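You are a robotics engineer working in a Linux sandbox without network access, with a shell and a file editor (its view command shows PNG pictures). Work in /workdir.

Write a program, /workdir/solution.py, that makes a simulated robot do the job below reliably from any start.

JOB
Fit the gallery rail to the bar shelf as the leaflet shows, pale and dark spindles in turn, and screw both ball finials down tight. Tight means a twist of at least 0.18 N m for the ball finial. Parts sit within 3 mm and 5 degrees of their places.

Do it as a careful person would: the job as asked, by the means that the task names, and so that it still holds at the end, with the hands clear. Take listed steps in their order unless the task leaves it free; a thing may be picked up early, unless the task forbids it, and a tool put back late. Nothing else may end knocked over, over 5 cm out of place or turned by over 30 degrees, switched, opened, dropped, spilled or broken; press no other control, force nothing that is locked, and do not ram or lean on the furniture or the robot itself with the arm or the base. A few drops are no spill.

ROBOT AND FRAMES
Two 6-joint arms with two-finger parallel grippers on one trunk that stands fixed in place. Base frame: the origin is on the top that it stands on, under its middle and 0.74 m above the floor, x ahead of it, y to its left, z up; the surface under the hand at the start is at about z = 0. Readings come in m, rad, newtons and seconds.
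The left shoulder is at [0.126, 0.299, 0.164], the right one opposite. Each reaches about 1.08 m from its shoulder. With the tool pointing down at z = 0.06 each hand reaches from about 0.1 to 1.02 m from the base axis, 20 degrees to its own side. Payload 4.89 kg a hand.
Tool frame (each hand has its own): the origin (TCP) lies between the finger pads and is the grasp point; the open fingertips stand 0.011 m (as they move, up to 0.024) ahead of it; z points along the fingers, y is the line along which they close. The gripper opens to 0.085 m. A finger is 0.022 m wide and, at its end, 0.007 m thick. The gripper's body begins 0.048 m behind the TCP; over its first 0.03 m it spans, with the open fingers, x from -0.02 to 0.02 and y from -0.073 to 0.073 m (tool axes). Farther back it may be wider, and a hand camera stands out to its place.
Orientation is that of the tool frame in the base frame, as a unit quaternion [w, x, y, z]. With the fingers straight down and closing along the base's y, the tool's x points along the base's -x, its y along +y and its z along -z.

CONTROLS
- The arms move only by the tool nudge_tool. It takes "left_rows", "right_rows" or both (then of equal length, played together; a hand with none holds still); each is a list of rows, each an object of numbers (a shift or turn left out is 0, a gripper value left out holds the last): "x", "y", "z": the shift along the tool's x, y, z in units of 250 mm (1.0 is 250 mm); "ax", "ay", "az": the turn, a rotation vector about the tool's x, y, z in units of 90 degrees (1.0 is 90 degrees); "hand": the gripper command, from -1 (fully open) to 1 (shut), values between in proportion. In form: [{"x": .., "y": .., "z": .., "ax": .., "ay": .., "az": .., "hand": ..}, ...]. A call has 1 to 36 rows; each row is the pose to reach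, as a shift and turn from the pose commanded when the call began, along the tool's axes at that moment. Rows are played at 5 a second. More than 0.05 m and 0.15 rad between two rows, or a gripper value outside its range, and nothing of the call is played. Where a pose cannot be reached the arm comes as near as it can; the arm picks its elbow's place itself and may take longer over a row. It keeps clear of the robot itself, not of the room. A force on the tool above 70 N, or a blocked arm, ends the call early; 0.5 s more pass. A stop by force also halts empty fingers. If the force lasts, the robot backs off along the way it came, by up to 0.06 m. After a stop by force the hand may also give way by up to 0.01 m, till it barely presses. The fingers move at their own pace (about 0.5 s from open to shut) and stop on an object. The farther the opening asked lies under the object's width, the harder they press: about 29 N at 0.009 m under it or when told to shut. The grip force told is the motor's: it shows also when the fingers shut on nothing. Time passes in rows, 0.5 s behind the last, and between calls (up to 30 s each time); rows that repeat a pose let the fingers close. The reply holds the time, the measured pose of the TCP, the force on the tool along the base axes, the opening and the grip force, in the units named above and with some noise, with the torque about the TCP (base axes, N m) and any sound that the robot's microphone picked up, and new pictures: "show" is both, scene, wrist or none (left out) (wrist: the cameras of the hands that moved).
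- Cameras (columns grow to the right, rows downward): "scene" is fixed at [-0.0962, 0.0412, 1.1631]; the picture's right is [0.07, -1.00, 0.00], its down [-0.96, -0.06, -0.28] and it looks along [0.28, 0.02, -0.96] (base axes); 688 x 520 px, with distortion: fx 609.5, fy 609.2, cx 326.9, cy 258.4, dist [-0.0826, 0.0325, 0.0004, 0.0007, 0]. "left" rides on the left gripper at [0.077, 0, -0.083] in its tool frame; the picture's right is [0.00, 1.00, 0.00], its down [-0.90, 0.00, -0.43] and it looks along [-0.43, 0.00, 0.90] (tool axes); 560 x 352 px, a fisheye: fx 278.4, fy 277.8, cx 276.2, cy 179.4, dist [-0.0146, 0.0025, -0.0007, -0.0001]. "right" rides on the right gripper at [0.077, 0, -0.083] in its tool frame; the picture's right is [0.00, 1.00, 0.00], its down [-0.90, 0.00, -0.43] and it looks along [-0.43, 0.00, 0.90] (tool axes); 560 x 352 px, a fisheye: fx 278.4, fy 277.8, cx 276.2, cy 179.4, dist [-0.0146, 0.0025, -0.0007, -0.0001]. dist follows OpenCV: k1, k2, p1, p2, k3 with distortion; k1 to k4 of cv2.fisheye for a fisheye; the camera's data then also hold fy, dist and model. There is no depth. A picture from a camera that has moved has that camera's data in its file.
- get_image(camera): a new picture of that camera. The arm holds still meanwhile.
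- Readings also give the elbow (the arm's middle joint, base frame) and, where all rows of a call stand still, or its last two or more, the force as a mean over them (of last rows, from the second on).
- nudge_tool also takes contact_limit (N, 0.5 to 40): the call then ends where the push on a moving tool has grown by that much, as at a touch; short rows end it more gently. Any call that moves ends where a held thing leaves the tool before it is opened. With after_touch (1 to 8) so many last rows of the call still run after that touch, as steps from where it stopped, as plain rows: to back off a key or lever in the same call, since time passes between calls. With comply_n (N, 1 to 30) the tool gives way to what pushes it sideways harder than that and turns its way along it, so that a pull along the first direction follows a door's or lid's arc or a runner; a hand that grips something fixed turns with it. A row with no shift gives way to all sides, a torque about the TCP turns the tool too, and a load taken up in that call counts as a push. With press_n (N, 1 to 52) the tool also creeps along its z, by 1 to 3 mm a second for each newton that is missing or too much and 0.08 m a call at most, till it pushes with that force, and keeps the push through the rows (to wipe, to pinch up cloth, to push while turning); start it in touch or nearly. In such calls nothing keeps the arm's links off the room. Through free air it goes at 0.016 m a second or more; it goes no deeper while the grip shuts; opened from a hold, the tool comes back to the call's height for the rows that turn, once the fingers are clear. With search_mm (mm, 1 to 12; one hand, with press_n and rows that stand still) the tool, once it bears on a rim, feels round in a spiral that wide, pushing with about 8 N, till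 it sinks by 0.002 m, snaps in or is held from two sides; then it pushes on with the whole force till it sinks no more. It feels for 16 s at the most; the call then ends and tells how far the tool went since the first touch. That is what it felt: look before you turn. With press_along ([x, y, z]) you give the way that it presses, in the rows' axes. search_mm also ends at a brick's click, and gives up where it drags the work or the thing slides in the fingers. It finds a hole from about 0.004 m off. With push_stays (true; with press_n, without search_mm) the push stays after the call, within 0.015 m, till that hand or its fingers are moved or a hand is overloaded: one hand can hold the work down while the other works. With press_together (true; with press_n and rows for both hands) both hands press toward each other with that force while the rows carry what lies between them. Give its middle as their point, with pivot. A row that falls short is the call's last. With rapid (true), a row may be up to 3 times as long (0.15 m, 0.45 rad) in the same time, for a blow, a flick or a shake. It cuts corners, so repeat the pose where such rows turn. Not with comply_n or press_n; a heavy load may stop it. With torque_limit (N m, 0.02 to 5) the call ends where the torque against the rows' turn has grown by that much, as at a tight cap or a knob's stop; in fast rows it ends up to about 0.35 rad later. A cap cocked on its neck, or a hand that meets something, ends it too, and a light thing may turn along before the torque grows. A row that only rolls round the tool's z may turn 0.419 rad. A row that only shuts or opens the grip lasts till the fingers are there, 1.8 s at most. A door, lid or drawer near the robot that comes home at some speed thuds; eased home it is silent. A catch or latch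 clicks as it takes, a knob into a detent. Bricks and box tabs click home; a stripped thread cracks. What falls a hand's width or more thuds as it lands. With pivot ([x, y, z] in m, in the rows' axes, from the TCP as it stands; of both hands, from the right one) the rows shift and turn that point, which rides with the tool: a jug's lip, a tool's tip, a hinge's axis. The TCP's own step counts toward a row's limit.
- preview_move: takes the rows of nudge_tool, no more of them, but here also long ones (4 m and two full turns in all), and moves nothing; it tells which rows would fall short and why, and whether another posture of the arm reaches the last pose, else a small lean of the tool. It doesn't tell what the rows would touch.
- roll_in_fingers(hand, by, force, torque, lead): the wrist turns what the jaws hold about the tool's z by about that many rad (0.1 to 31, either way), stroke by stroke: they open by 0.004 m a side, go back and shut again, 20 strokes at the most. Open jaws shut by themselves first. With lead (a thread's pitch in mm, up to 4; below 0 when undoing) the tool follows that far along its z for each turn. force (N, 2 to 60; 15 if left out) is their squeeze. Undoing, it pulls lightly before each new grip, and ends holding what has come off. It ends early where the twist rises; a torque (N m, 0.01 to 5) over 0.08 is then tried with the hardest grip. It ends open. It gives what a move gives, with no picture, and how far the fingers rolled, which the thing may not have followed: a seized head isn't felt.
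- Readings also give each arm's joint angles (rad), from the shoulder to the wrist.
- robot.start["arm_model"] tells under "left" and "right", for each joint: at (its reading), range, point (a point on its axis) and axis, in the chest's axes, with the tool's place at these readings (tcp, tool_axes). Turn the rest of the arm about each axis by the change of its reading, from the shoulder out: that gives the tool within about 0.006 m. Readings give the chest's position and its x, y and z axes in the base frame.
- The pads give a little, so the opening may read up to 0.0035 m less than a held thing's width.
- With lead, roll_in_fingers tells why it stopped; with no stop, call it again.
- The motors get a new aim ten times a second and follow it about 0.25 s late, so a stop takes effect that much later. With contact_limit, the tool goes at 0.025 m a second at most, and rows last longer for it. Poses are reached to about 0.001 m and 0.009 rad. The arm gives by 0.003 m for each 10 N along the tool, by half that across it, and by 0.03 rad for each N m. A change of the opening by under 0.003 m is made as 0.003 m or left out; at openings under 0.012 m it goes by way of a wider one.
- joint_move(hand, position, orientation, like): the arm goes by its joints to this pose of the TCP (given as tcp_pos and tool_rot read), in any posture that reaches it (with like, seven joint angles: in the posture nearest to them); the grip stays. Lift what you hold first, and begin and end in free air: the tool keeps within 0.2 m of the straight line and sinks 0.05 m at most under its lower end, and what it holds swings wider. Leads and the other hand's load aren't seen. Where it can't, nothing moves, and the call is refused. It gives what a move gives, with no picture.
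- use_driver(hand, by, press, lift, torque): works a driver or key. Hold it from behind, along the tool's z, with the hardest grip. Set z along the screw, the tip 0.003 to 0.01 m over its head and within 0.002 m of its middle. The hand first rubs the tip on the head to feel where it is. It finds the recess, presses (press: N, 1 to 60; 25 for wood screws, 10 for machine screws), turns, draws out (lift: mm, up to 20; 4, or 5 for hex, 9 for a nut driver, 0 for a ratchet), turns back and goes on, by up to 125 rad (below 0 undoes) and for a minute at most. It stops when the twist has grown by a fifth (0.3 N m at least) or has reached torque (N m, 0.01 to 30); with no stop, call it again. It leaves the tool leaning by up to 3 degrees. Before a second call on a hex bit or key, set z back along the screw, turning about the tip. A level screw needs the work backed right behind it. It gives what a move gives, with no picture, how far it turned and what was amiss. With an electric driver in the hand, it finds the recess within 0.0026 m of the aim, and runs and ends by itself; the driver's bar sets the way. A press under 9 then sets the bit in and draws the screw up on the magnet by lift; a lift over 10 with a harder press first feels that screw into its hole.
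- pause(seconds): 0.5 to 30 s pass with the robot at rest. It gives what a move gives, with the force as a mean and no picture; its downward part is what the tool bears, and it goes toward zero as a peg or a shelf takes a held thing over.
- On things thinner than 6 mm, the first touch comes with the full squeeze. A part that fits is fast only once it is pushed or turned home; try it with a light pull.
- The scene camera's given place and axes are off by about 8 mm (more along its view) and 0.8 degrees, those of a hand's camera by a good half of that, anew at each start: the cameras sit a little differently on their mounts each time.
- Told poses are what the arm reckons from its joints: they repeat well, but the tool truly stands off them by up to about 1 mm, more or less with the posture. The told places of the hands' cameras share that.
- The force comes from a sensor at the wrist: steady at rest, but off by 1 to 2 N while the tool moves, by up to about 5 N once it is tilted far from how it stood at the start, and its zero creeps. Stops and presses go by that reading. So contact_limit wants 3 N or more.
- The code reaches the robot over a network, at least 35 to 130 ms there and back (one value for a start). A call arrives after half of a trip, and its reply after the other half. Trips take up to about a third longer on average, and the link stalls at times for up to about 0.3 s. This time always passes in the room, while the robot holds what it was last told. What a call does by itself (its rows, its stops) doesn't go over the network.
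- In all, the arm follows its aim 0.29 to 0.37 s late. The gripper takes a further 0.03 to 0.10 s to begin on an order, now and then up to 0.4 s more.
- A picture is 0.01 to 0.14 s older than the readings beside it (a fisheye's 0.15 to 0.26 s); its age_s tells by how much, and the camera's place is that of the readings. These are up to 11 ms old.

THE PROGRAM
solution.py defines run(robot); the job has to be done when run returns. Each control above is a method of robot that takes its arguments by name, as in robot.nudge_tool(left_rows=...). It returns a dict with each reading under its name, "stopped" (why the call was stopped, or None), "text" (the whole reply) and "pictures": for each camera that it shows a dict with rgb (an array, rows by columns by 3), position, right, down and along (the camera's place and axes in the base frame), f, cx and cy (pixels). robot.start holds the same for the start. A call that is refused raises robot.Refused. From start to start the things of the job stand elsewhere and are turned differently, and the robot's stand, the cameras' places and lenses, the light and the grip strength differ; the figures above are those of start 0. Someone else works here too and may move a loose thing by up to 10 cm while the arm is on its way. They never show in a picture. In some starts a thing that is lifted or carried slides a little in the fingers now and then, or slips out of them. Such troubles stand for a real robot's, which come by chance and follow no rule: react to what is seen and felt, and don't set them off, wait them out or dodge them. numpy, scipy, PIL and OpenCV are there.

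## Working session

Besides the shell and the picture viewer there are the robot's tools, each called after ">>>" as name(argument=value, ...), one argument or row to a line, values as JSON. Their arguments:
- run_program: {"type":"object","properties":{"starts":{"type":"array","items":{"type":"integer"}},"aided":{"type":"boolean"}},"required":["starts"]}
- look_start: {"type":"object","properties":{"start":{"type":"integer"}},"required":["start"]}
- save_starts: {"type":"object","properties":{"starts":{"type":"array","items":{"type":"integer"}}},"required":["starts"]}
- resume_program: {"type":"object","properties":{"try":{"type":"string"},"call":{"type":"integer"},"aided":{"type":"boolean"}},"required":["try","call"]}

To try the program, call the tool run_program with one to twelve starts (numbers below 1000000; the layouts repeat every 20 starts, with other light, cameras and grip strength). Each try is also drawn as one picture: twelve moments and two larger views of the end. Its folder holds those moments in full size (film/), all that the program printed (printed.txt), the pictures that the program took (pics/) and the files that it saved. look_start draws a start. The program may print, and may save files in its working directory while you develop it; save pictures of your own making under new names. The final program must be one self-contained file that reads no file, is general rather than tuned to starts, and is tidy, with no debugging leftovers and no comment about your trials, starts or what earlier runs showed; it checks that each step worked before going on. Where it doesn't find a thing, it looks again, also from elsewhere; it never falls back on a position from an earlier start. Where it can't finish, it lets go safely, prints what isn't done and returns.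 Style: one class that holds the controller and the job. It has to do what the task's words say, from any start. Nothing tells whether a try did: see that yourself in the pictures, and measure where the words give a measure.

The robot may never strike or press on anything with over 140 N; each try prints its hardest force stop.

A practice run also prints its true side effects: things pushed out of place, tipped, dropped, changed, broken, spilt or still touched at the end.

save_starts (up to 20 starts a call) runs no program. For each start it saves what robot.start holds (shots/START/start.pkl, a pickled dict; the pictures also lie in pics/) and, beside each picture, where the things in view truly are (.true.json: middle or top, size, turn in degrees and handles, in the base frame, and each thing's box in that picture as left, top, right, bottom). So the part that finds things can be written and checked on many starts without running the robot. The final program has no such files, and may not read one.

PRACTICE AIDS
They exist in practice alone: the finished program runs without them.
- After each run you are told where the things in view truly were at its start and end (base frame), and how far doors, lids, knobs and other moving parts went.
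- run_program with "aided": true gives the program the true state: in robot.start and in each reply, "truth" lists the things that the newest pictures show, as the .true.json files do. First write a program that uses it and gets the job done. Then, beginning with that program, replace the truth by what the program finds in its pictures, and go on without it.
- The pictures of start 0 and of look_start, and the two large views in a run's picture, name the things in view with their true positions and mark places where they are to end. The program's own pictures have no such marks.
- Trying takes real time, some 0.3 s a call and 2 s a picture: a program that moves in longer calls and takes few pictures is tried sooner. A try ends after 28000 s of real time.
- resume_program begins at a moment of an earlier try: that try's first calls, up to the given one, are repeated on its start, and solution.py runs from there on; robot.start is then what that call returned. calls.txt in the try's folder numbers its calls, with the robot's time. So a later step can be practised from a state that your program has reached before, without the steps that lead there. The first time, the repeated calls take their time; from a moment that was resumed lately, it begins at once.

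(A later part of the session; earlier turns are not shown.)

>>> run_program(
  starts=[900,904,906,907,909,911,914,916,917,918,919,903],
)

```text
start 900: the program ran to its end; ended at 1674 s after 463 calls; force stops 0; side effects: none; picture: runs/054_start900/film.png
truly, at the start (base frame, m): bar shelf middle [0.251, 0.053, 0.06], turned -94.0 degrees; pale spindle middle [0.19, 0.49, 0.053], turned -90.0 degrees; dark spindle middle [0.25, 0.49, 0.053], turned -90.0 degrees; pale spindle middle [0.19, 0.44, 0.053], turned -90.0 degrees; dark spindle middle [0.25, 0.44, 0.053], turned -90.0 degrees; pale spindle middle [0.19, 0.39, 0.053], turned -90.0 degrees; dark spindle middle [0.25, 0.39, 0.053], turned -90.0 degrees; pale spindle middle [0.19, 0.34, 0.053], turned -90.0 degrees; end post middle [0.212, -0.265, 0.039], turned 110.0 degrees; end post middle [0.248, -0.212, 0.039], turned -115.0 degrees; hand rail middle [0.387, 0.366, 0.017], turned -100.0 degrees; ball finial middle [0.18, -0.155, 0.022], turned 64.0 degrees; ball finial middle [0.139, -0.274, 0.017], turned -156.0 degrees; rail rest middle [0.348, 0.372, 0.007], turned -82.0 degrees; spindle block middle [0.22, 0.415, 0.011], turned -90.0 degrees; gallery rail leaflet middle [0.507, -0.291, 0.133], turned -87.0 degrees
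truly, at the end (base frame, m): bar shelf middle [0.251, 0.054, 0.06], turned -94.0 degrees; pale spindle middle [0.205, 0.184, 0.066], turned -90.0 degrees; dark spindle middle [0.202, 0.142, 0.066], turned 60.0 degrees; pale spindle middle [0.199, 0.1, 0.066], turned -30.0 degrees; dark spindle middle [0.196, 0.058, 0.066], turned 30.0 degrees; pale spindle middle [0.193, 0.016, 0.066], turned -30.0 degrees; dark spindle middle [0.19, -0.026, 0.066], turned 105.0 degrees; pale spindle middle [0.187, -0.068, 0.066], turned 45.0 degrees; end post middle [0.208, 0.225, 0.064], turned -147.0 degrees; end post middle [0.183, -0.11, 0.064], turned -70.0 degrees; hand rail middle [0.196, 0.058, 0.101], turned -94.0 degrees; ball finial middle [0.208, 0.225, 0.125], turned 24.0 degrees; ball finial middle [0.183, -0.11, 0.125], turned 149.0 degrees
A ball finial is down and tight at 0.27 N m.
Setback with the ball finial: the ball finial was not where it had been.
A ball finial is down and tight at 0.27 N m.

start 904: the program ran to its end; ended at 1613 s after 486 calls; force stops 0; side effects: none; picture: runs/054_start904/film.png
truly, at the start (base frame, m): bar shelf middle [0.168, 0.087, 0.06], turned -97.0 degrees; pale spindle middle [0.189, 0.492, 0.053], turned -88.0 degrees; dark spindle middle [0.249, 0.494, 0.053], turned -88.0 degrees; pale spindle middle [0.191, 0.442, 0.053], turned -88.0 degrees; dark spindle middle [0.251, 0.444, 0.053], turned -88.0 degrees; pale spindle middle [0.193, 0.392, 0.053], turned -88.0 degrees; dark spindle middle [0.253, 0.394, 0.053], turned -88.0 degrees; pale spindle middle [0.195, 0.342, 0.053], turned -88.0 degrees; end post middle [0.29, -0.29, 0.03], turned -153.0 degrees; end post middle [0.256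, -0.19, 0.039], turned 26.0 degrees; hand rail middle [0.325, 0.378, 0.012], turned -88.0 degrees; gallery rail leaflet middle [0.505, -0.295, 0.133], turned -90.0 degrees; yellow duster middle [0.306, -0.41, 0.023], its own corners [[0.299, -0.472, 0.001], [0.39, -0.487, 0.001], [0.306, -0.361, 0.044], [0.216, -0.341, 0.001]], 22% lying open
truly, at the end (base frame, m): bar shelf middle [0.168, 0.093, 0.06], turned -98.0 degrees; pale spindle middle [0.13, 0.225, 0.066], turned -103.0 degrees; dark spindle middle [0.124, 0.183, 0.066], turned 72.0 degrees; pale spindle middle [0.119, 0.142, 0.066], turned -29.0 degrees; dark spindle middle [0.113, 0.1, 0.066], turned -148.0 degrees; pale spindle middle [0.108, 0.058, 0.066], turned 2.0 degrees; dark spindle middle [0.102, 0.017, 0.066], turned 2.0 degrees; pale spindle middle [0.096, -0.025, 0.066], turned 3.0 degrees; end post middle [0.136, 0.267, 0.064], turned -139.0 degrees; end post middle [0.091, -0.066, 0.064], turned 70.0 degrees; hand rail middle [0.113, 0.101, 0.101], turned -98.0 degrees; ball finial middle [0.091, -0.066, 0.125], turned 55.0 degrees; ball finial middle [0.136, 0.267, 0.125], turned 164.0 degrees
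A ball finial is down and tight at 0.27 N m.
Setback with the ball finial: the ball finial was not where it had been.
A ball finial is down and tight at 0.27 N m.

start 906: the program ran to its end; ended at 1637 s after 468 calls; force stops 0; side effects: none; picture: runs/054_start906/film.png
truly, at the start (base frame, m): bar shelf middle [0.206, -0.01, 0.06], turned -84.0 degrees; pale spindle middle [0.2, 0.393, 0.053], turned -87.0 degrees; dark spindle middle [0.26, 0.396, 0.053], turned -87.0 degrees; pale spindle middle [0.203, 0.343, 0.053], turned -87.0 degrees; dark spindle middle [0.262, 0.346, 0.053], turned -87.0 degrees; pale spindle middle [0.205, 0.293, 0.053], turned -87.0 degrees; dark spindle middle [0.265, 0.296, 0.053], turned -87.0 degrees; pale spindle middle [0.208, 0.243, 0.053], turned -87.0 degrees; end post middle [0.25, -0.298, 0.039], turned -78.0 degrees; end post middle [0.227, -0.425, 0.012], turned 175.0 degrees; hand rail middle [0.371, 0.364, 0.021], turned 90.0 degrees; ball finial middle [0.164, -0.26, 0.022], turned 28.0 degrees; ball finial middle [0.217, -0.242, 0.022], turned 125.0 degrees; gallery rail leaflet middle [0.511, -0.275, 0.133], turned -87.0 degrees; rail rest middle [0.363, 0.298, 0.007], turned -86.0 degrees; peg board middle [0.224, -0.303, 0.012], turned -84.0 degrees
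truly, at the end (base frame, m): bar shelf middle [0.204, -0.012, 0.06], turned -84.0 degrees; pale spindle middle [0.137, 0.108, 0.066], turned -87.0 degrees; dark spindle middle [0.141, 0.066, 0.066], turned 109.0 degrees; pale spindle middle [0.145, 0.024, 0.066], turned 17.0 degrees; dark spindle middle [0.15, -0.018, 0.066], turned -56.0 degrees; pale spindle middle [0.153, -0.059, 0.066], turned -10.0 degrees; dark spindle middle [0.158, -0.101, 0.066], turned 94.0 degrees; pale spindle middle [0.162, -0.143, 0.066], turned 4.0 degrees; end post middle [0.132, 0.15, 0.064], turned 104.0 degrees; hand rail middle [0.15, -0.018, 0.101], turned 96.0 degrees; ball finial middle [0.133, 0.15, 0.125], turned -140.0 degrees; ball finial middle [0.166, -0.185, 0.125], turned -86.0 degrees
A ball finial is down and tight at 0.27 N m.
A ball finial is down and tight at 0.27 N m.

start 907: the program ran to its end; ended at 1571 s after 465 calls; force stops 0; side effects: none; picture: runs/054_start907/film.png
truly, at the start (base frame, m): bar shelf middle [0.165, 0.094, 0.06], turned 95.0 degrees; pale spindle middle [0.209, 0.503, 0.053], turned -93.0 degrees; dark spindle middle [0.269, 0.5, 0.053], turned -93.0 degrees; pale spindle middle [0.206, 0.453, 0.053], turned -93.0 degrees; dark spindle middle [0.266, 0.45, 0.053], turned -93.0 degrees; pale spindle middle [0.204, 0.403, 0.053], turned -93.0 degrees; dark spindle middle [0.264, 0.4, 0.053], turned -93.0 degrees; pale spindle middle [0.201, 0.353, 0.053], turned -93.0 degrees; end post middle [0.318, -0.155, 0.011], turned -92.0 degrees; end post middle [0.256, -0.219, 0.039], turned 54.0 degrees; hand rail middle [0.394, 0.392, 0.012], turned -88.0 degrees; ball finial middle [0.175, -0.191,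 0.022], turned -47.0 degrees; ball finial middle [0.145, -0.284, 0.013], turned 85.0 degrees; rail rest middle [0.344, 0.322, 0.007], turned -92.0 degrees; spindle block middle [0.235, 0.426, 0.011], turned -93.0 degrees; gallery rail leaflet middle [0.508, -0.276, 0.133], turned -93.0 degrees
truly, at the end (base frame, m): bar shelf middle [0.164, 0.095, 0.06], turned 95.0 degrees; pale spindle middle [0.208, 0.225, 0.066], turned -78.0 degrees; dark spindle middle [0.212, 0.184, 0.066], turned 72.0 degrees; pale spindle middle [0.215, 0.142, 0.066], turned -18.0 degrees; dark spindle middle [0.219, 0.1, 0.066], turned -123.0 degrees; pale spindle middle [0.223, 0.058, 0.066], turned -18.0 degrees; dark spindle middle [0.226, 0.016, 0.066], turned -138.0 degrees; pale spindle middle [0.23, -0.025, 0.066], turned 102.0 degrees; end post middle [0.204, 0.268, 0.064], turned -163.0 degrees; end post middle [0.234, -0.067, 0.064], turned 179.0 degrees; hand rail middle [0.219, 0.1, 0.101], turned 95.0 degrees; ball finial middle [0.234, -0.067, 0.125], turned -40.0 degrees; ball finial middle [0.204, 0.267, 0.125], turned -165.0 degrees
A ball finial is down and tight at 0.27 N m.
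A ball finial is down and tight at 0.27 N m.

start 909: the program ran to its end; ended at 1475 s after 434 calls; force stops 1, the hardest at 70 N; side effects: none; picture: runs/054_start909/film.png
truly, at the start (base frame, m): bar shelf middle [0.205, 0.094, 0.06], turned -88.0 degrees; pale spindle middle [0.19, 0.49, 0.053], turned -90.0 degrees; dark spindle middle [0.25, 0.44, 0.053], turned -90.0 degrees; pale spindle middle [0.19, 0.39, 0.053], turned -90.0 degrees; dark spindle middle [0.25, 0.39, 0.053], turned -90.0 degrees; pale spindle middle [0.19, 0.34, 0.053], turned -90.0 degrees; end post middle [0.27, -0.18, 0.039], turned 9.0 degrees; end post middle [0.259, -0.267, 0.039], turned -94.0 degrees; hand rail middle [0.381, 0.412, 0.021], turned -86.0 degrees; ball finial middle [0.171, -0.155, 0.022], turned 130.0 degrees; ball finial middle [0.293, -0.143, 0.017], turned -11.0 degrees; gallery rail leaflet middle [0.503, -0.275, 0.133], turned -92.0 degrees; rail rest middle [0.381, 0.412, 0.007], turned -86.0 degrees; peg board middle [0.215, -0.209, 0.012], turned -86.0 degrees
truly, at the end (base frame, m): bar shelf middle [0.202, 0.084, 0.06], turned -89.0 degrees; pale spindle middle [0.144, 0.209, 0.066], turned -88.0 degrees; dark spindle middle [0.145, 0.167, 0.066], turned 58.0 degrees; pale spindle middle [0.146, 0.125, 0.066], turned -32.0 degrees; dark spindle middle [0.147, 0.084, 0.066], turned -123.0 degrees; pale spindle middle [0.148, 0.041, 0.066], turned -13.0 degrees; dark spindle middle [0.148, -0.001, 0.066], turned 100.0 degrees; pale spindle middle [0.15, -0.043, 0.066], turned 10.0 degrees; end post middle [0.15, -0.084, 0.064], turned 39.0 degrees; end post middle [0.144, 0.252, 0.064], turned 146.0 degrees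; hand rail middle [0.147, 0.083, 0.101], turned -89.0 degrees; ball finial middle [0.143, 0.251, 0.125], turned -98.0 degrees; ball finial middle [0.15, -0.085, 0.125], turned -66.0 degrees
A ball finial is down and tight at 0.27 N m.
A ball finial is down and tight at 0.27 N m.

start 911: the program ran to its end; ended at 1566 s after 455 calls; force stops 0; side effects: none; picture: runs/054_start911/film.png
truly, at the start (base frame, m): bar shelf middle [0.199, 0.089, 0.06], turned -94.0 degrees; pale spindle middle [0.192, 0.497, 0.053], turned -87.0 degrees; dark spindle middle [0.252, 0.5, 0.053], turned -87.0 degrees; pale spindle middle [0.195, 0.447, 0.053], turned -87.0 degrees; dark spindle middle [0.255, 0.45, 0.053], turned -87.0 degrees; pale spindle middle [0.198, 0.397, 0.053], turned -87.0 degrees; dark spindle middle [0.258, 0.4, 0.053], turned -87.0 degrees; pale spindle middle [0.201, 0.347, 0.053], turned -87.0 degrees; end post middle [0.252, -0.213, 0.039], turned 73.0 degrees; end post middle [0.206, -0.279, 0.039], turned -112.0 degrees; hand rail middle [0.351, 0.382, 0.021], turned -93.0 degrees; ball finial middle [0.15, -0.148, 0.015], turned 118.0 degrees; ball finial middle [0.14, -0.233, 0.017], turned 161.0 degrees; rail rest middle [0.351, 0.382, 0.007], turned -93.0 degrees; spindle block middle [0.227, 0.424, 0.011], turned -87.0 degrees; gallery rail leaflet middle [0.503, -0.287, 0.133], turned -89.0 degrees
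truly, at the end (base frame, m): bar shelf middle [0.197, 0.089, 0.06], turned -94.0 degrees; pale spindle middle [0.152, 0.219, 0.066], turned -102.0 degrees; dark spindle middle [0.148, 0.177, 0.066], turned 63.0 degrees; pale spindle middle [0.145, 0.135, 0.066], turned -13.0 degrees; dark spindle middle [0.142, 0.093, 0.066], turned -147.0 degrees; pale spindle middle [0.139, 0.051, 0.066], turned 3.0 degrees; dark spindle middle [0.136, 0.01, 0.066], turned 94.0 degrees; pale spindle middle [0.133, -0.032, 0.066], turned 33.0 degrees; end post middle [0.13, -0.075, 0.064], turned 119.0 degrees; end post middle [0.154, 0.261, 0.064], turned 162.0 degrees; hand rail middle [0.142, 0.093, 0.101], turned -94.0 degrees; ball finial middle [0.154, 0.261, 0.125], turned -138.0 degrees; ball finial middle [0.13, -0.074, 0.125], turned 168.0 degrees
Setback with the end post: the fingers stopped 5 mm short of the end post.
Setback with the end post: the fingers stopped 4 mm short of the end post.
A ball finial is down and tight at 0.27 N m.
A ball finial is down and tight at 0.27 N m.

start 914: the program ran to its end; ended at 1535 s after 436 calls; force stops 0; side effects: none; picture: runs/054_start914/film.png
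truly, at the start (base frame, m): bar shelf middle [0.197, 0.098, 0.06], turned -96.0 degrees; pale spindle middle [0.193, 0.499, 0.053], turned -88.0 degrees; dark spindle middle [0.253, 0.501, 0.053], turned -88.0 degrees; pale spindle middle [0.195, 0.449, 0.053], turned -88.0 degrees; dark spindle middle [0.255, 0.451, 0.053], turned -88.0 degrees; pale spindle middle [0.197, 0.399, 0.053], turned -88.0 degrees; dark spindle middle [0.257, 0.401, 0.053], turned -88.0 degrees; pale spindle middle [0.199, 0.349, 0.053], turned -88.0 degrees; end post middle [0.148, -0.158, 0.03], turned -64.0 degrees; end post middle [0.118, -0.247, 0.011], turned 84.0 degrees; hand rail middle [0.366, 0.362, 0.021], turned -98.0 degrees; ball finial middle [0.19, -0.175, 0.026], turned -90.0 degrees; ball finial middle [0.312, -0.171, 0.013], turned 94.0 degrees; spindle block middle [0.226, 0.425, 0.011], turned -88.0 degrees; rail rest middle [0.366, 0.362, 0.007], turned -98.0 degrees; gallery rail leaflet middle [0.509, -0.296, 0.133], turned -88.0 degrees
truly, at the end (base frame, m): bar shelf middle [0.195, 0.098, 0.06], turned -96.0 degrees; pale spindle middle [0.153, 0.23, 0.066], turned -103.0 degrees; dark spindle middle [0.149, 0.188, 0.066], turned 16.0 degrees; pale spindle middle [0.145, 0.146, 0.066], turned -13.0 degrees; dark spindle middle [0.14, 0.104, 0.066], turned -148.0 degrees; pale spindle middle [0.135, 0.063, 0.066], turned 2.0 degrees; dark spindle middle [0.131, 0.021, 0.066], turned 95.0 degrees; pale spindle middle [0.126, -0.021, 0.066], turned 16.0 degrees; end post middle [0.122, -0.063, 0.064], turned 40.0 degrees; end post middle [0.159, 0.271, 0.064], turned 141.0 degrees; hand rail middle [0.14, 0.105, 0.101], turned -96.0 degrees; ball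 finial middle [0.122, -0.063, 0.125], turned -142.0 degrees; ball finial middle [0.158, 0.271, 0.125], turned 112.0 degrees
A ball finial is down and tight at 0.27 N m.
A ball finial is down and tight at 0.27 N m.

start 916: the program ran to its end; ended at 1749 s after 521 calls; force stops 0; side effects: none; picture: runs/054_start916/film.png
truly, at the start (base frame, m): bar shelf middle [0.212, 0.057, 0.06], turned -104.0 degrees; pale spindle middle [0.206, 0.499, 0.053], turned -93.0 degrees; dark spindle middle [0.266, 0.497, 0.053], turned -93.0 degrees; pale spindle middle [0.204, 0.45, 0.053], turned -93.0 degrees; dark spindle middle [0.264, 0.447, 0.053], turned -93.0 degrees; pale spindle middle [0.202, 0.4, 0.053], turned -93.0 degrees; dark spindle middle [0.262, 0.397, 0.053], turned -93.0 degrees; pale spindle middle [0.199, 0.35, 0.053], turned -93.0 degrees; end post middle [0.221, -0.207, 0.039], turned -173.0 degrees; end post middle [0.185, -0.299, 0.03], turned -111.0 degrees; hand rail middle [0.379, 0.363, 0.017], turned 84.0 degrees; ball finial middle [0.197, -0.157, 0.022], turned -27.0 degrees; ball finial middle [0.088, -0.212, 0.013], turned -23.0 degrees; rail rest middle [0.356, 0.374, 0.007], turned -84.0 degrees; spindle block middle [0.233, 0.423, 0.011], turned -93.0 degrees; gallery rail leaflet middle [0.502, -0.299, 0.133], turned -92.0 degrees
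truly, at the end (base frame, m): bar shelf middle [0.208, 0.056, 0.06], turned -103.0 degrees; pale spindle middle [0.184, 0.191, 0.066], turned -92.0 degrees; dark spindle middle [0.155, 0.068, 0.066], turned 75.0 degrees; pale spindle middle [0.164, 0.109, 0.066], turned -17.0 degrees; dark spindle middle [0.174, 0.15, 0.066], turned -71.0 degrees; pale spindle middle [0.145, 0.027, 0.066], turned -2.0 degrees; dark spindle middle [0.135, -0.013, 0.066], turned 103.0 degrees; pale spindle middle [0.126, -0.054, 0.066], turned 13.0 degrees; end post middle [0.116, -0.095, 0.064], turned -117.0 degrees; end post middle [0.194, 0.231, 0.064], turned -19.0 degrees; hand rail middle [0.155, 0.069, 0.101], turned 77.0 degrees; ball finial middle [0.116, -0.095, 0.125], turned 15.0 degrees; ball finial middle [0.194, 0.232, 0.125], turned -172.0 degrees
Setback with the dark spindle: the spindle did not find its hole.
A ball finial is down and tight at 0.27 N m.
A ball finial is down and tight at 0.27 N m.

start 917: the program ran to its end; ended at 1643 s after 499 calls; force stops 0; side effects: none; picture: runs/054_start917/film.png
truly, at the start (base frame, m): bar shelf middle [0.225, 0.047, 0.06], turned -89.0 degrees; pale spindle middle [0.24, 0.44, 0.053], turned -90.0 degrees; dark spindle middle [0.3, 0.44, 0.053], turned -90.0 degrees; pale spindle middle [0.24, 0.39, 0.053], turned -90.0 degrees; dark spindle middle [0.3, 0.39, 0.053], turned -90.0 degrees; pale spindle middle [0.24, 0.34, 0.053], turned -90.0 degrees; dark spindle middle [0.3, 0.34, 0.053], turned -90.0 degrees; pale spindle middle [0.24, 0.29, 0.053], turned -90.0 degrees; end post middle [0.327, -0.193, 0.039], turned 103.0 degrees; end post middle [0.367, -0.275, 0.011],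 turned -90.0 degrees; hand rail middle [0.435, 0.338, 0.02], turned -109.0 degrees; ball finial middle [0.24, -0.164, 0.016], turned 90.0 degrees; ball finial middle [0.274, -0.367, 0.013], turned -119.0 degrees; gallery rail leaflet middle [0.548, -0.309, 0.133], turned -88.0 degrees; rail rest middle [0.416, 0.319, 0.007], turned -95.0 degrees; peg board middle [0.27, -0.26, 0.012], turned -90.0 degrees
truly, at the end (base frame, m): bar shelf middle [0.223, 0.048, 0.06], turned -90.0 degrees; pale spindle middle [0.169, -0.079, 0.066], turned 15.0 degrees; end post middle [0.169, -0.12, 0.064], turned 147.0 degrees; hand rail middle [0.168, 0.047, 0.101], turned -89.0 degrees; ball finial middle [0.166, 0.216, 0.125], turned -150.0 degrees; ball finial middle [0.169, -0.12, 0.125], turned -128.0 degrees
Setback with the hand rail: the rail sits askew in the fingers.
A ball finial is down and tight at 0.27 N m.
A ball finial is down and tight at 0.27 N m.

start 918: the program ran to its end; ended at 1529 s after 439 calls; force stops 0; side effects: none; picture: runs/054_start918/film.png
truly, at the start (base frame, m): bar shelf middle [0.228, 0.041, 0.06], turned -91.0 degrees; pale spindle middle [0.253, 0.447, 0.053], turned -91.0 degrees; dark spindle middle [0.313, 0.445, 0.053], turned -91.0 degrees; pale spindle middle [0.252, 0.397, 0.053], turned -91.0 degrees; dark spindle middle [0.312, 0.395, 0.053], turned -91.0 degrees; pale spindle middle [0.251, 0.347, 0.053], turned -91.0 degrees; dark spindle middle [0.311, 0.345, 0.053], turned -91.0 degrees; pale spindle middle [0.25, 0.297, 0.053], turned -91.0 degrees; end post middle [0.368, -0.167, 0.011], turned -15.0 degrees; end post middle [0.251, -0.215, 0.039], turned -28.0 degrees; hand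 rail middle [0.425, 0.408, 0.017], turned 103.0 degrees; ball finial middle [0.237, -0.289, 0.022], turned 131.0 degrees; ball finial middle [0.32, -0.35, 0.013], turned -96.0 degrees; gallery rail leaflet middle [0.557, -0.349, 0.133], turned -89.0 degrees; rail rest middle [0.395, 0.375, 0.007], turned -91.0 degrees; net curtain middle [0.591, 0.629, 0.67], its own corners [[0.472, 0.64, 0.17], [0.691, 0.635, 0.163], [0.713, 0.631, 1.163], [0.49, 0.628, 1.17]], 1% lying open
truly, at the end (base frame, m): bar shelf middle [0.226, 0.04, 0.06], turned -92.0 degrees; pale spindle middle [0.174, 0.167, 0.066], turned -106.0 degrees; dark spindle middle [0.173, 0.126, 0.066], turned -77.0 degrees; pale spindle middle [0.173, 0.084, 0.066], turned -2.0 degrees; dark spindle middle [0.171, 0.042, 0.066], turned -92.0 degrees; pale spindle middle [0.17, 0.0, 0.066], turned -76.0 degrees; dark spindle middle [0.168, -0.042, 0.066], turned 119.0 degrees; pale spindle middle [0.167, -0.084, 0.066], turned 43.0 degrees; end post middle [0.166, -0.125, 0.064], turned 90.0 degrees; hand rail middle [0.171, 0.042, 0.101], turned 88.0 degrees; ball finial middle [0.166, -0.126, 0.125], turned 130.0 degrees; ball finial middle [0.176, 0.21, 0.125], turned -56.0 degrees
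Setback with the ball finial: the fingers did not close on the ball finial.
A ball finial is down and tight at 0.27 N m.
A ball finial is down and tight at 0.27 N m.

start 919: the program ran to its end; ended at 1608 s after 465 calls; force stops 0; side effects: none; picture: runs/054_start919/film.png
truly, at the start (base frame, m): bar shelf middle [0.185, 0.036, 0.06], turned -90.0 degrees; pale spindle middle [0.196, 0.462, 0.053], turned -89.0 degrees; dark spindle middle [0.256, 0.463, 0.053], turned -89.0 degrees; pale spindle middle [0.197, 0.412, 0.053], turned -89.0 degrees; dark spindle middle [0.257, 0.413, 0.053], turned -89.0 degrees; pale spindle middle [0.199, 0.362, 0.053], turned -89.0 degrees; dark spindle middle [0.259, 0.363, 0.053], turned -89.0 degrees; pale spindle middle [0.2, 0.312, 0.053], turned -89.0 degrees; end post middle [0.254, -0.197, 0.039], turned 145.0 degrees; end post middle [0.319, -0.277, 0.011], turned -90.0 degrees; hand rail middle [0.372, 0.361, 0.021], turned -89.0 degrees; ball finial middle [0.17, -0.205, 0.022], turned 91.0 degrees; ball finial middle [0.19, -0.31, 0.022], turned -46.0 degrees; gallery rail leaflet middle [0.495, -0.347, 0.133], turned -91.0 degrees; rail rest middle [0.372, 0.361, 0.007], turned -89.0 degrees; peg board middle [0.22, -0.26, 0.012], turned -90.0 degrees
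truly, at the end (base frame, m): bar shelf middle [0.182, 0.037, 0.06], turned -91.0 degrees; pale spindle middle [0.128, 0.163, 0.066], turned -89.0 degrees; dark spindle middle [0.127, 0.121, 0.066], turned -149.0 degrees; pale spindle middle [0.127, 0.079, 0.066], turned 1.0 degrees; dark spindle middle [0.127, 0.037, 0.066], turned 76.0 degrees; pale spindle middle [0.126, -0.005, 0.066], turned 1.0 degrees; dark spindle middle [0.126, -0.047, 0.066], turned 121.0 degrees; pale spindle middle [0.125, -0.089, 0.066], turned 90.0 degrees; end post middle [0.125, -0.131, 0.064], turned 180.0 degrees; end post middle [0.129, 0.205, 0.064], turned -78.0 degrees; hand rail middle [0.126, 0.037, 0.101], turned -91.0 degrees; ball finial middle [0.125, -0.131, 0.125], turned 61.0 degrees; ball finial middle [0.128, 0.205, 0.125], turned 114.0 degrees
A ball finial is down and tight at 0.27 N m.
A ball finial is down and tight at 0.27 N m.

start 903: the program ran to its end; ended at 1665 s after 487 calls; force stops 0; side effects: none; picture: runs/054_start903/film.png
truly, at the start (base frame, m): bar shelf middle [0.211, 0.082, 0.06], turned -94.0 degrees; pale spindle middle [0.19, 0.49, 0.053], turned -90.0 degrees; dark spindle middle [0.25, 0.49, 0.053], turned -90.0 degrees; pale spindle middle [0.19, 0.44, 0.053], turned -90.0 degrees; dark spindle middle [0.25, 0.44, 0.053], turned -90.0 degrees; pale spindle middle [0.19, 0.39, 0.053], turned -90.0 degrees; dark spindle middle [0.25, 0.39, 0.053], turned -90.0 degrees; pale spindle middle [0.19, 0.34, 0.053], turned -90.0 degrees; end post middle [0.23, -0.258, 0.039], turned 47.0 degrees; end post middle [0.228, -0.126, 0.036], turned 63.0 degrees; hand rail middle [0.371, 0.391, 0.021], turned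 -96.0 degrees; ball finial middle [0.17, -0.266, 0.022], turned -159.0 degrees; ball finial middle [0.279, -0.319, 0.013], turned -88.0 degrees; spindle block middle [0.22, 0.415, 0.011], turned -90.0 degrees; rail rest middle [0.371, 0.391, 0.007], turned -96.0 degrees; gallery rail leaflet middle [0.509, -0.282, 0.133], turned -91.0 degrees
truly, at the end (base frame, m): bar shelf middle [0.208, 0.084, 0.06], turned -95.0 degrees; pale spindle middle [0.163, 0.215, 0.066], turned -105.0 degrees; dark spindle middle [0.16, 0.173, 0.066], turned 60.0 degrees; pale spindle middle [0.156, 0.131, 0.066], turned -30.0 degrees; dark spindle middle [0.153, 0.089, 0.066], turned -150.0 degrees; pale spindle middle [0.15, 0.047, 0.066], turned -15.0 degrees; dark spindle middle [0.146, 0.005, 0.066], turned 90.0 degrees; pale spindle middle [0.143, -0.037, 0.066], turned 60.0 degrees; end post middle [0.14, -0.078, 0.064], turned 103.0 degrees; end post middle [0.167, 0.257, 0.064], turned 2.0 degrees; hand rail middle [0.153, 0.089, 0.101], turned -95.0 degrees; ball finial middle [0.14, -0.079, 0.125], turned 114.0 degrees; ball finial middle [0.166, 0.256, 0.125], turned 114.0 degrees
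A ball finial is down and tight at 0.27 N m.
Setback with the ball finial: the ball finial was not where it had been.
Setback with the ball finial: the ball finial was not where it had been.
A ball finial is down and tight at 0.27 N m.
```

```bash
cd /workdir; ls runs/054_start909; grep -n -i "force\|stop" runs/054_start909/calls.txt | cut -c1-200 | head -20; head -5 runs/054_start909/calls.txt | cut -c1-200
```

```text
calls.txt
film
film.png
pics
printed.txt
solution.py
1 3.1 s nudge_tool
2 6.2 s nudge_tool
3 14.1 s nudge_tool
4 16.2 s nudge_tool
5 23.5 s nudge_tool
```

View /workdir/runs/054_start917/film.png

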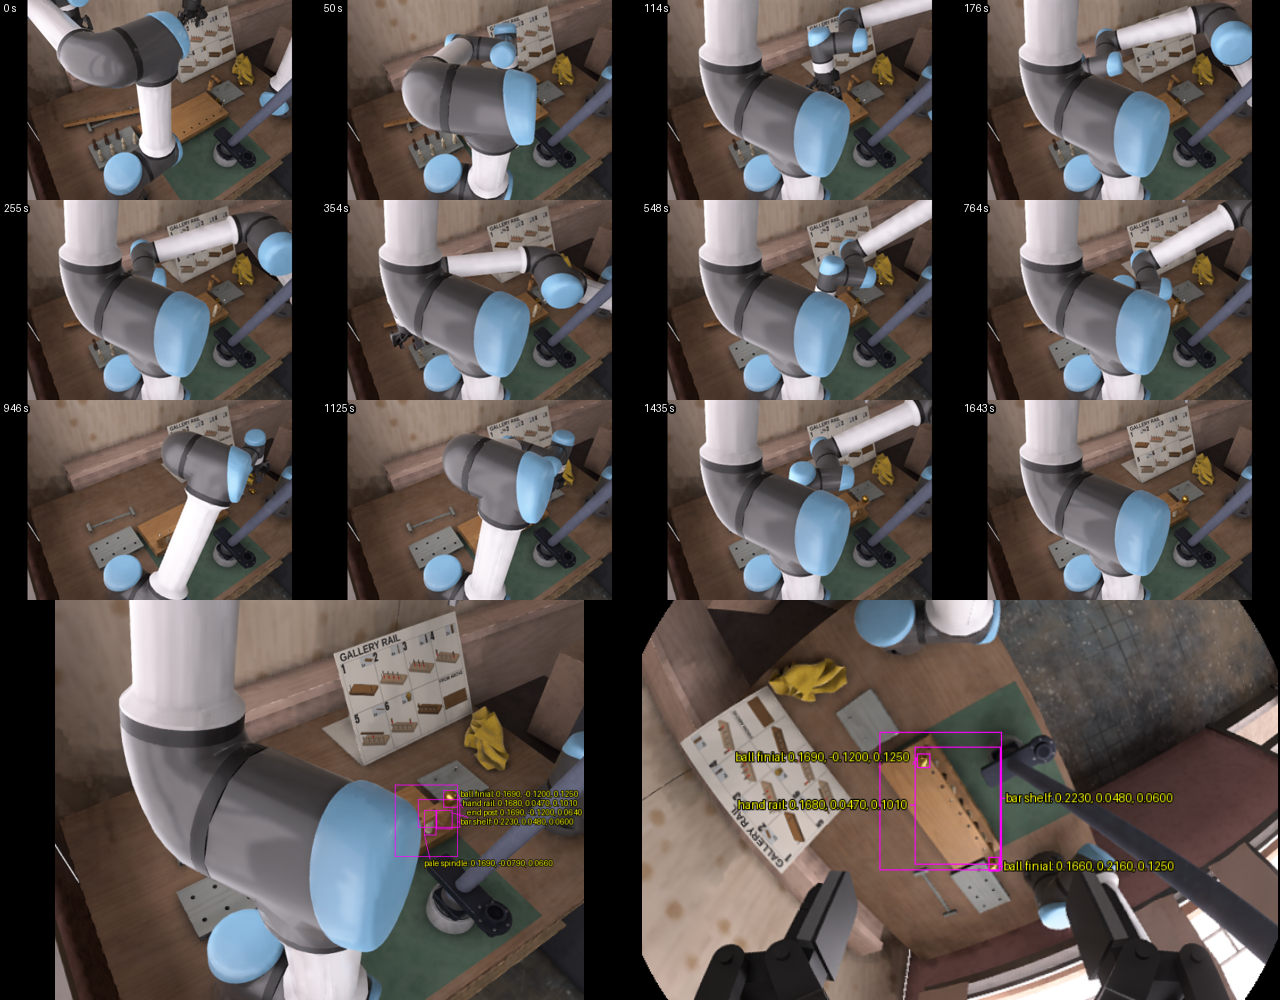

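```bash
cd /workdir && ls runs/054_start917/pics | grep png | tail -8; cat dev/p.py; sed -n 1,400p src/60_fit.py
```

```text
524_right.png
526_right.png
528_right.png
530_right.png
535_right.png
542_right.png
544_right.png
556_right.png
from data import *
import sys
R=glob.glob('/workdir/runs/%s*'%sys.argv[1])[0]
ims=[]
for i in sys.argv[2:]:
    im=cv2.imread(glob.glob(R+'/pics/%s_*.png'%i)[0])[:,:,::-1]
    im=cv2.resize(im.astype(np.float32),None,fx=.7,fy=.7,interpolation=cv2.INTER_AREA)
    cv2.putText(im,str(i),(5,20),0,.7,(255,255,0),2); ims.append(im)
sheet(ims,3)

    # ------------------------------------------------------------ fitting the parts

    def held(self, hand):
        return carried(self.load[hand], *self.pose(hand))

    def bring_over(self, hand, seat):
        """Carries the held part to above its seat, and measures the shelf from there."""
        for _ in range(5):
            way = self.way_to(hand, self.load[hand], [self.seated(seat)], seat)
            if way is None:
                break
            arrived = self.go_to(hand, way)
            self.keep_hold(hand)
            if arrived:
                view = self.shoot(hand)
                if self.fit_shelf([view], self.shelf, [self.held(hand)]):
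                    return view
                self.blocked.append((way.place, way.axes))
                self.measure_shelf(hand, seat.along)
        raise Setback(f'the {seat.kind.name} could not be brought to its seat')

    def off_seat(self, hand, seat):
        """How far the held part's foot is from where it is to end."""
        part, goal = self.held(hand), self.seated(seat)
        return part.middle - goal.middle - lowest(seat.kind, goal.axes) * (part.axes[:, 2] - Z)

    def line_up(self, hand, seat, above, aside=np.zeros(3)):
        """Holds the part square and so far above its seat, as exactly as the arm's whole millimetres allow."""
        for _ in range(3):
            part, goal = self.held(hand), self.seated(seat)
            swing, slack = np.cross(part.axes[:, 2], Z), 1.2 * DEG
            if seat.kind is RAIL:
                along = goal.axes[:, 0] * np.sign(part.axes[:, 0] @ goal.axes[:, 0])
                swing, slack = swing + np.cross(part.axes[:, 0], along) * Z, 0.3 * DEG
            swing = np.round(swing / (0.5 * DEG)) * 0.5 * DEG * (np.abs(swing).max() > slack)
            to_foot = part.middle - lowest(seat.kind, goal.axes) * part.axes[:, 2] - self.pose(hand)[0]
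            shift = np.round(above * Z + aside - self.off_seat(hand, seat) + to_foot - turn(swing) @ to_foot, 3)
            if not swing.any() and not shift[:2].any() and abs(shift[2]) < 0.002:
                break
            place, axes = self.aim[hand]
            poses = self.straight(hand, place + shift, turn(swing) @ axes, 0.01)
            self.play(hand, poses + poses[-1:])
            self.keep_hold(hand)
        self.note('  lined up', (self.off_seat(hand, seat) - aside) * 1000, round(tilt_of(self.held(hand).axes) / DEG, 1))

    def sink(self, hand, seat, left, step, limit, **options):
        """Lowers the held part till so much is left to its seat, or till it meets something. Tells what is left."""
        self.descend(hand, self.pose(hand)[0][2] - self.off_seat(hand, seat)[2] + left, step, limit, **options)
        self.keep_hold(hand)
        self.note('  sank', self.off_seat(hand, seat) * 1000, self.force(hand))
        return self.off_seat(hand, seat)[2]

    def feel_in(self, hand, seat, force, radius):
        """Feels round for the opening with the held part pressed down. Tells what is left to its seat."""
        down = self.aim[hand][1].T @ -Z
        self.play(hand, [self.aim[hand]] * 5, press_n=force, search_mm=radius, press_along=list(map(float, down)))
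        self.keep_hold(hand)
        self.note('  felt', self.off_seat(hand, seat) * 1000, self.force(hand), self.said())
        return self.off_seat(hand, seat)[2]

    def seat_spindle(self, hand, seat):
        """Touches the shelf beside the hole, then tries the likeliest points one by one till the tenon goes in.

        A spindle swings between the pads more readily than it rocks across them, so the search is longest that way.
        """
        self.line_up(hand, seat, 0.032, 0.012 * self.shelf.axes[:, 1])
        left = self.sink(hand, seat, 0.003, 0.002, 3)
        if left < 0.0045:
            raise Setback('the spindle did not touch the shelf')
        self.load[hand].middle += (TENON - left) * self.pose(hand)[1][2]
        if left > TENON + 0.011:
            raise Setback('the spindle has slid to the tips of the fingers')
        self.line_up(hand, seat, TENON + 0.003)
        origin, axes = self.aim[hand]
        off, span = self.off_seat(hand, seat), (-0.008, 0.0081)
        holes, hops = (level_grid(span, span, 0, step).reshape(-1, 3) for step in (0.0004, 0.001))
        across, along = holes @ axes[:, 1], holes @ np.cross(axes[:, 1], Z)
        belief = (1 + (across / 0.0012) ** 2) ** -1.5 / (1 + (along / 0.0012) ** 2)
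        catches = 0.85 * soft(0.0008 - np.linalg.norm((hops + off)[:, None, :2] - holes[:, :2], axis=-1), 0.0004)
        level = TENON
        for _ in range(30):
            best = np.argmax(catches @ belief)
            belief *= 1 - catches[best]
            over, down = origin + hops[best], origin + hops[best] - np.round(off[2] - level + 0.003, 3) * Z
            places = [np.append(self.aim[hand][0][:2], origin[2]), over, over, (over + down) / 2, down, down]
            self.play(hand, [(place, axes) for place in places])
            self.aim[hand] = (down, axes)
            self.note('  hop', (hops[best] + off)[:2] * 1000, self.off_seat(hand, seat) * 1000, self.force(hand))
            # A tenon that has dipped a little is on the hole's rim.
            if 0.0007 < level - self.off_seat(hand, seat)[2] < 0.002:
                self.shift(hand, [-0.001 * Z] * 3)
                self.note('   rim', self.off_seat(hand, seat) * 1000, self.force(hand))
            self.keep_hold(hand)
            if level - self.off_seat(hand, seat)[2] >= 0.002:
                self.aim[hand] = self.pose(hand)
                if level - self.sink(hand, seat, level - TENON - 0.002, 0.001, 5) > 0.005:
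                    return
            level = self.off_seat(hand, seat)[2]
        raise Setback('the spindle did not find its hole')

    def seat_post(self, hand, seat):
        """The post may catch on the stud's tip, and again where the thread ends."""
        self.line_up(hand, seat, 0.107)
        left = self.sink(hand, seat, 0.062, 0.003, 4)
        for radius in (4, 2, 7, 2):
            if left > 0.066:
                self.feel_in(hand, seat, 10, radius if left > 0.079 else 2)
                left = self.sink(hand, seat, 0.062, 0.002, 6)
        for _ in range(3):
            if 0.003 < left < 0.066:
                left = self.sink(hand, seat, -0.001, 0.004, 10, comply_n=2)
        if left > 0.03:
            raise Setback('the post did not go over its stud')

    def seat_finial(self, hand, seat):
        """Sets the finial on the stud's tip, where it sinks till its thread meets the stud's."""
        self.line_up(hand, seat, 0.028)
        left = self.sink(hand, seat, 0.002, 0.002, 3)
        for radius in (3, 6):
            if left > 0.008:
                before, left = left, self.feel_in(hand, seat, 8, radius)
                if before - left > 0.003:
                    return
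        if not 0.003 < left < 0.0095:
            raise Setback('the finial did not go onto its stud')

    def measure_held_rail(self, hand, view):
        """Measures how the rail sits in the fingers by the holes that the camera sees."""
        rail, rim = self.held(hand), np.tile(ring(1, 16), (9, 1))
        holes = np.repeat(np.arange(-4, 5) * PITCH, 16)[:, None] * X + RAIL.half[2] * Z

        def moved(p):
            return part_at(RAIL, rail.middle + rail.axes @ p[:3], rail.axes @ turn(np.append(0, p[3:5])))

        def outline(p, view, wider=0.0):
            part, radius = moved(p), RAIL_HOLE_RADIUS + p[5] + wider
            return view, part.middle + (holes + radius * rim) @ part.axes.T, rim @ part.axes.T, 1.0

        def contrast(p):
            (inner, _), (outer, seen) = (patches(view, outline(p, view, wider)[1]) for wider in (-0.0012, 0.0012))
            return np.sum(seen * np.clip((outer - inner)[:, 0] / (outer[:, 0] + 10), -0.2, 0.3))

        guesses = [np.array([along, 0, up, pitch * DEG, 0, 0]) for along, up, pitch in
                   product(np.arange(-0.012, 0.0121, 0.0015), (-0.005, -0.0025, 0, 0.002), np.arange(-9, 9.1, 1.5))]
        spread = np.array([0.01, 0.001, 0.003, 0.1, 0.02, 0.0004])
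        p, share = fit_outline([view], outline, spread, (5, 3, 2, 2), darker_inside, max(guesses, key=contrast))
        self.note('  rail in hand', p * [1000, 1000, 1000, 1 / DEG, 1 / DEG, 1000], round(share, 2))
        if share < 0.35:
            raise Setback('the rail could not be measured in the fingers')
        self.load[hand] = hold_of(moved(p), view.place, view.tool)

    def seat_rail(self, hand, seat, view):
        """The rail goes over the studs first, and then over the seven tenons at once."""
        self.measure_held_rail(hand, view)
        for _ in range(4):
            self.line_up(hand, seat, 0.04)
            left = self.sink(hand, seat, -0.001, 0.002, 5)
            for _ in range(3):
                if left > 0.003:
                    self.feel_in(hand, seat, 10, 2)
                    self.measure_held_rail(hand, self.shoot(hand))
                    left = self.off_seat(hand, seat)[2]
            if left < 0.003:
                return
            self.rise(hand, 0.04 - left)
            view = self.shoot(hand)
            self.fit_shelf([view], self.shelf, [self.held(hand)])
            self.measure_held_rail(hand, view)
        raise Setback('the rail did not go over the spindles')

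    def tighten(self, seat):
        """Takes the ball from straight above and turns it down its thread till it is tight."""
        ball = self.seated(seat)
        ball.middle += max(seat.proud, 0) * Z
        options = list(product(spins_of(ball), [pinched(ball, 0.0, FINIAL.grips[0])]))
        ways = {hand: self.way_in(hand, options, FINIAL.width + 0.016, seat) for hand in SIDE}
        hand = min(SIDE, key=lambda hand: ways[hand].cost + 0.3 * (hand != self.hand) if ways[hand] else np.inf)
        way = ways[hand]
        if not way or not self.go_to(hand, way, way.opening):
            raise Setback('no hand got to the finial')
        if not self.fit_shelf([self.shoot(hand)], self.shelf):
            self.blocked.append((way.place, way.axes))
            self.measure_shelf(hand, seat.along)
            raise Setback('the shelf was not seen where it had been')
        self.shift(hand, [np.round(self.seated(seat).middle - self.pose(hand)[0], 3) * [1, 1, 0]] * 2)
        if self.descend(hand, way.place[2], 0.005, 5) > 0.003:
            raise Setback('the fingers did not get round the finial')
        stops, twist = 0, TIGHT
        for _ in range(10):
            stopped = 'torque asked for' in self.roll(hand, 2 if twist == TIGHT and not stops else 0.5, twist)
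            beyond = way.place[2] - seat.proud - self.pose(hand)[0][2]
            # Fingers that roll on after a stop, or beyond the thread's end, slip on the ball: their grip is weak.
            if not stopped and (stops or beyond > 0.0035):
                twist = JUST_TIGHT
            stops = stops + 1 if stopped else 0
            if stops == 2 or beyond > 0.0065:
                break
        self.rise(hand, 0.05)
        self.check_seats(hand, seat)
        # One picture from high above tells little of a height.
        if seat.proud > 0.0025:
            self.match_at(seat, self.measure_shelf(hand) + self.look_round(hand, ball.middle, 0.18, 3, seat))
        if stops < 2 or not seat.filled or seat.proud > 0.0025:
            raise Setback('the finial did not come down tight')
        seat.done = True
        print(f'A ball finial is down and tight at {twist} N m.')

    def roll(self, hand, turns, twist):
        """Turns the finial on by so many turns at the most. Returns why it stopped."""
        stopped = self.call('roll_in_fingers', hand=hand, by=2 * np.pi * turns, lead=1.0, torque=twist)['stopped']
        self.aim[hand] = self.pose(hand)
        self.note('  rolled', self.pose(hand)[0] * 1000, self.said())
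        return stopped or ''

    # ------------------------------------------------------------ the job

    def size_up(self, part, seat=None):
        """Measures a loose part from close by. Returns it as it lies, and its next move or None."""
        move = self.next_move(SIDE, part, seat)
        hand = move.hand if move else 'left' if part.middle[1] < 0.05 else 'right'
        part = self.inspect(hand, part)
        move = self.next_move([hand], part, seat)
        return part, move if is_good(move) else self.next_move(SIDE, part, seat)

    def move_on(self, seat):
        """Makes one move with a part toward its seat."""
        def rank(part):
            distance = np.linalg.norm(part.middle - self.seated(seat).middle)
            return part is not self.set_aside, -round(part.axes[2, 2], 1), distance

        part, move = self.size_up(min(self.find(seat.kind), key=rank), seat)
        # Room is made in two ways, by turns: what stands in the way is put aside, or the part is swept clear.
        # Since neither may help, a poor move has its turn as well.
        if not is_good(move) and (move is None or seat.tries % 5):
            other = seat.tries % 2 and self.in_the_way(part, seat)
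            if other:
                part, move = self.size_up(other)
            elif self.sweep_clear(part, move.take.cost + 0.5 if move else np.inf):
                return
        if move is None:
            raise Setback(f'no way was found to take the {part.kind.name}')
        hand = move.hand
        self.note('move', hand, self.describe_move(move))
        self.pick(hand, part, move.take)
        if move.seat is None:
            if not self.set_down(hand, [move.goal]):
                raise Setback(f'the {part.kind.name} could not be set down')
            self.set_aside = self.loose[-1]
            return
        view = self.bring_over(hand, seat)
        if seat.kind is RAIL:
            self.seat_rail(hand, seat, view)
        else:
            {POST: self.seat_post, FINIAL: self.seat_finial}.get(seat.kind, self.seat_spindle)(hand, seat)
        self.let_go(hand, 0.05)
        seat.filled = True
        self.check_seats(hand, seat)
        if not seat.filled:
            self.look_near(hand, self.seated(seat).middle)

    def get_clear(self, hand):
        """Raises the hand as far as the arm has room, and sets down what it still holds."""
        if self.load[hand] and not self.holds(hand):
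            self.let_go(hand, 0.0)
        place, axes = self.pose(hand)
        rises = np.linspace(np.clip(0.22 - place[2], 0, 0.12), 0, 7)
        postures, reached = self.postures(hand, place + rises[:, None] * Z, np.array([axes] * 7))
        self.rise(hand, rises[np.argmax(np.minimum(self.clearance(hand, postures, moving=True), 0) + reached)])
        if self.holds(hand):
            self.put_aside(hand)
        self.load[hand] = None

    def recover(self, seat):
        """After a setback: gets the hand clear and empty, and looks where a part that slipped has got to."""
        hand, count = self.hand, len(self.loose)
        part = self.load[hand] and self.held(hand)
        self.get_clear(hand)
        if part and len(self.loose) == count:
            self.check_seats(hand, seat)
            if not seat.filled:
                self.look_near(hand, part.middle)

    @staticmethod
    def persist(step, *arguments):
        """Takes a step, up to three times if it meets with setbacks."""
        for _ in range(2):
            with suppress(*TROUBLES):
                return step(*arguments)
        return step(*arguments)

    def get_ready(self):
        """Calibrates both cameras, and finds the shelf, the leaflet and the parts."""
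        self.persist(self.raise_arms)
        self.persist(self.get_to_know_shelf, 'left')
        self.persist(self.find_leaflet, 'left')
        self.persist(self.survey, *STRETCHES[0])
        self.persist(self.get_to_know_shelf, 'right')
        views = self.persist(self.survey, *STRETCHES[1])
        spindles = [part for part in self.loose if part.kind in (PALE, DARK)]
        if spindles and (self.missing(PALE) or self.missing(DARK) or any(tilt_of(part.axes) for part in spindles)):
            self.persist(self.look_near, 'right', np.mean([part.middle for part in spindles], 0), views)
        self.unseen, self.stretch = [], 2
        # The right end comes first: a finial on the left one is in the way of the left arm's shoulder.
        for seat in self.seats:
            seat.along *= np.sign(self.shelf.axes[1, 0])

    def work(self):
        """Takes the first step that is not done, again and again, till all are done or one has had its tries."""
        trouble = None
        while seat := next((seat for seat in self.seats if not seat.done), None):
            seat.tries += 1
            if seat.tries > 30:
                raise Setback(trouble or f'the {seat.kind.name} did not stay in its seat')
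            self.note('STEP', seat.kind.name, round(seat.along, 3), seat.tries)
            try:
                if trouble:
                    self.recover(seat)
                trouble = None
                if not seat.filled:
                    self.move_on(seat)
                elif not seat.done:
                    self.tighten(seat)
            except TROUBLES as setback:
                trouble = str(setback)
                print(f'Setback with the {seat.kind.name}: {trouble}.')
                self.note('SETBACK', trouble)

    def withdraw(self):
        """Leaves both hands empty and out of the way. What cannot be put aside is let down where it is."""
        try:
            self.get_clear(self.hand)
            self.park(self.hand)
        except TROUBLES as setback:
            print(f'The hand stays over the bench: {setback}.')
            if self.holds(self.hand):
                self.descend(self.hand, 0.02, 0.005, 4)
                self.let_go(self.hand, 0.12)

    def do_job(self):
        try:
            self.get_ready()
            self.work()
        except TROUBLES as setback:
            left = ', '.join(seat.kind.name for seat in self.seats if not seat.done)
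            print(f'Stopped: {setback}. Not done: {left}.')
        self.withdraw()
```

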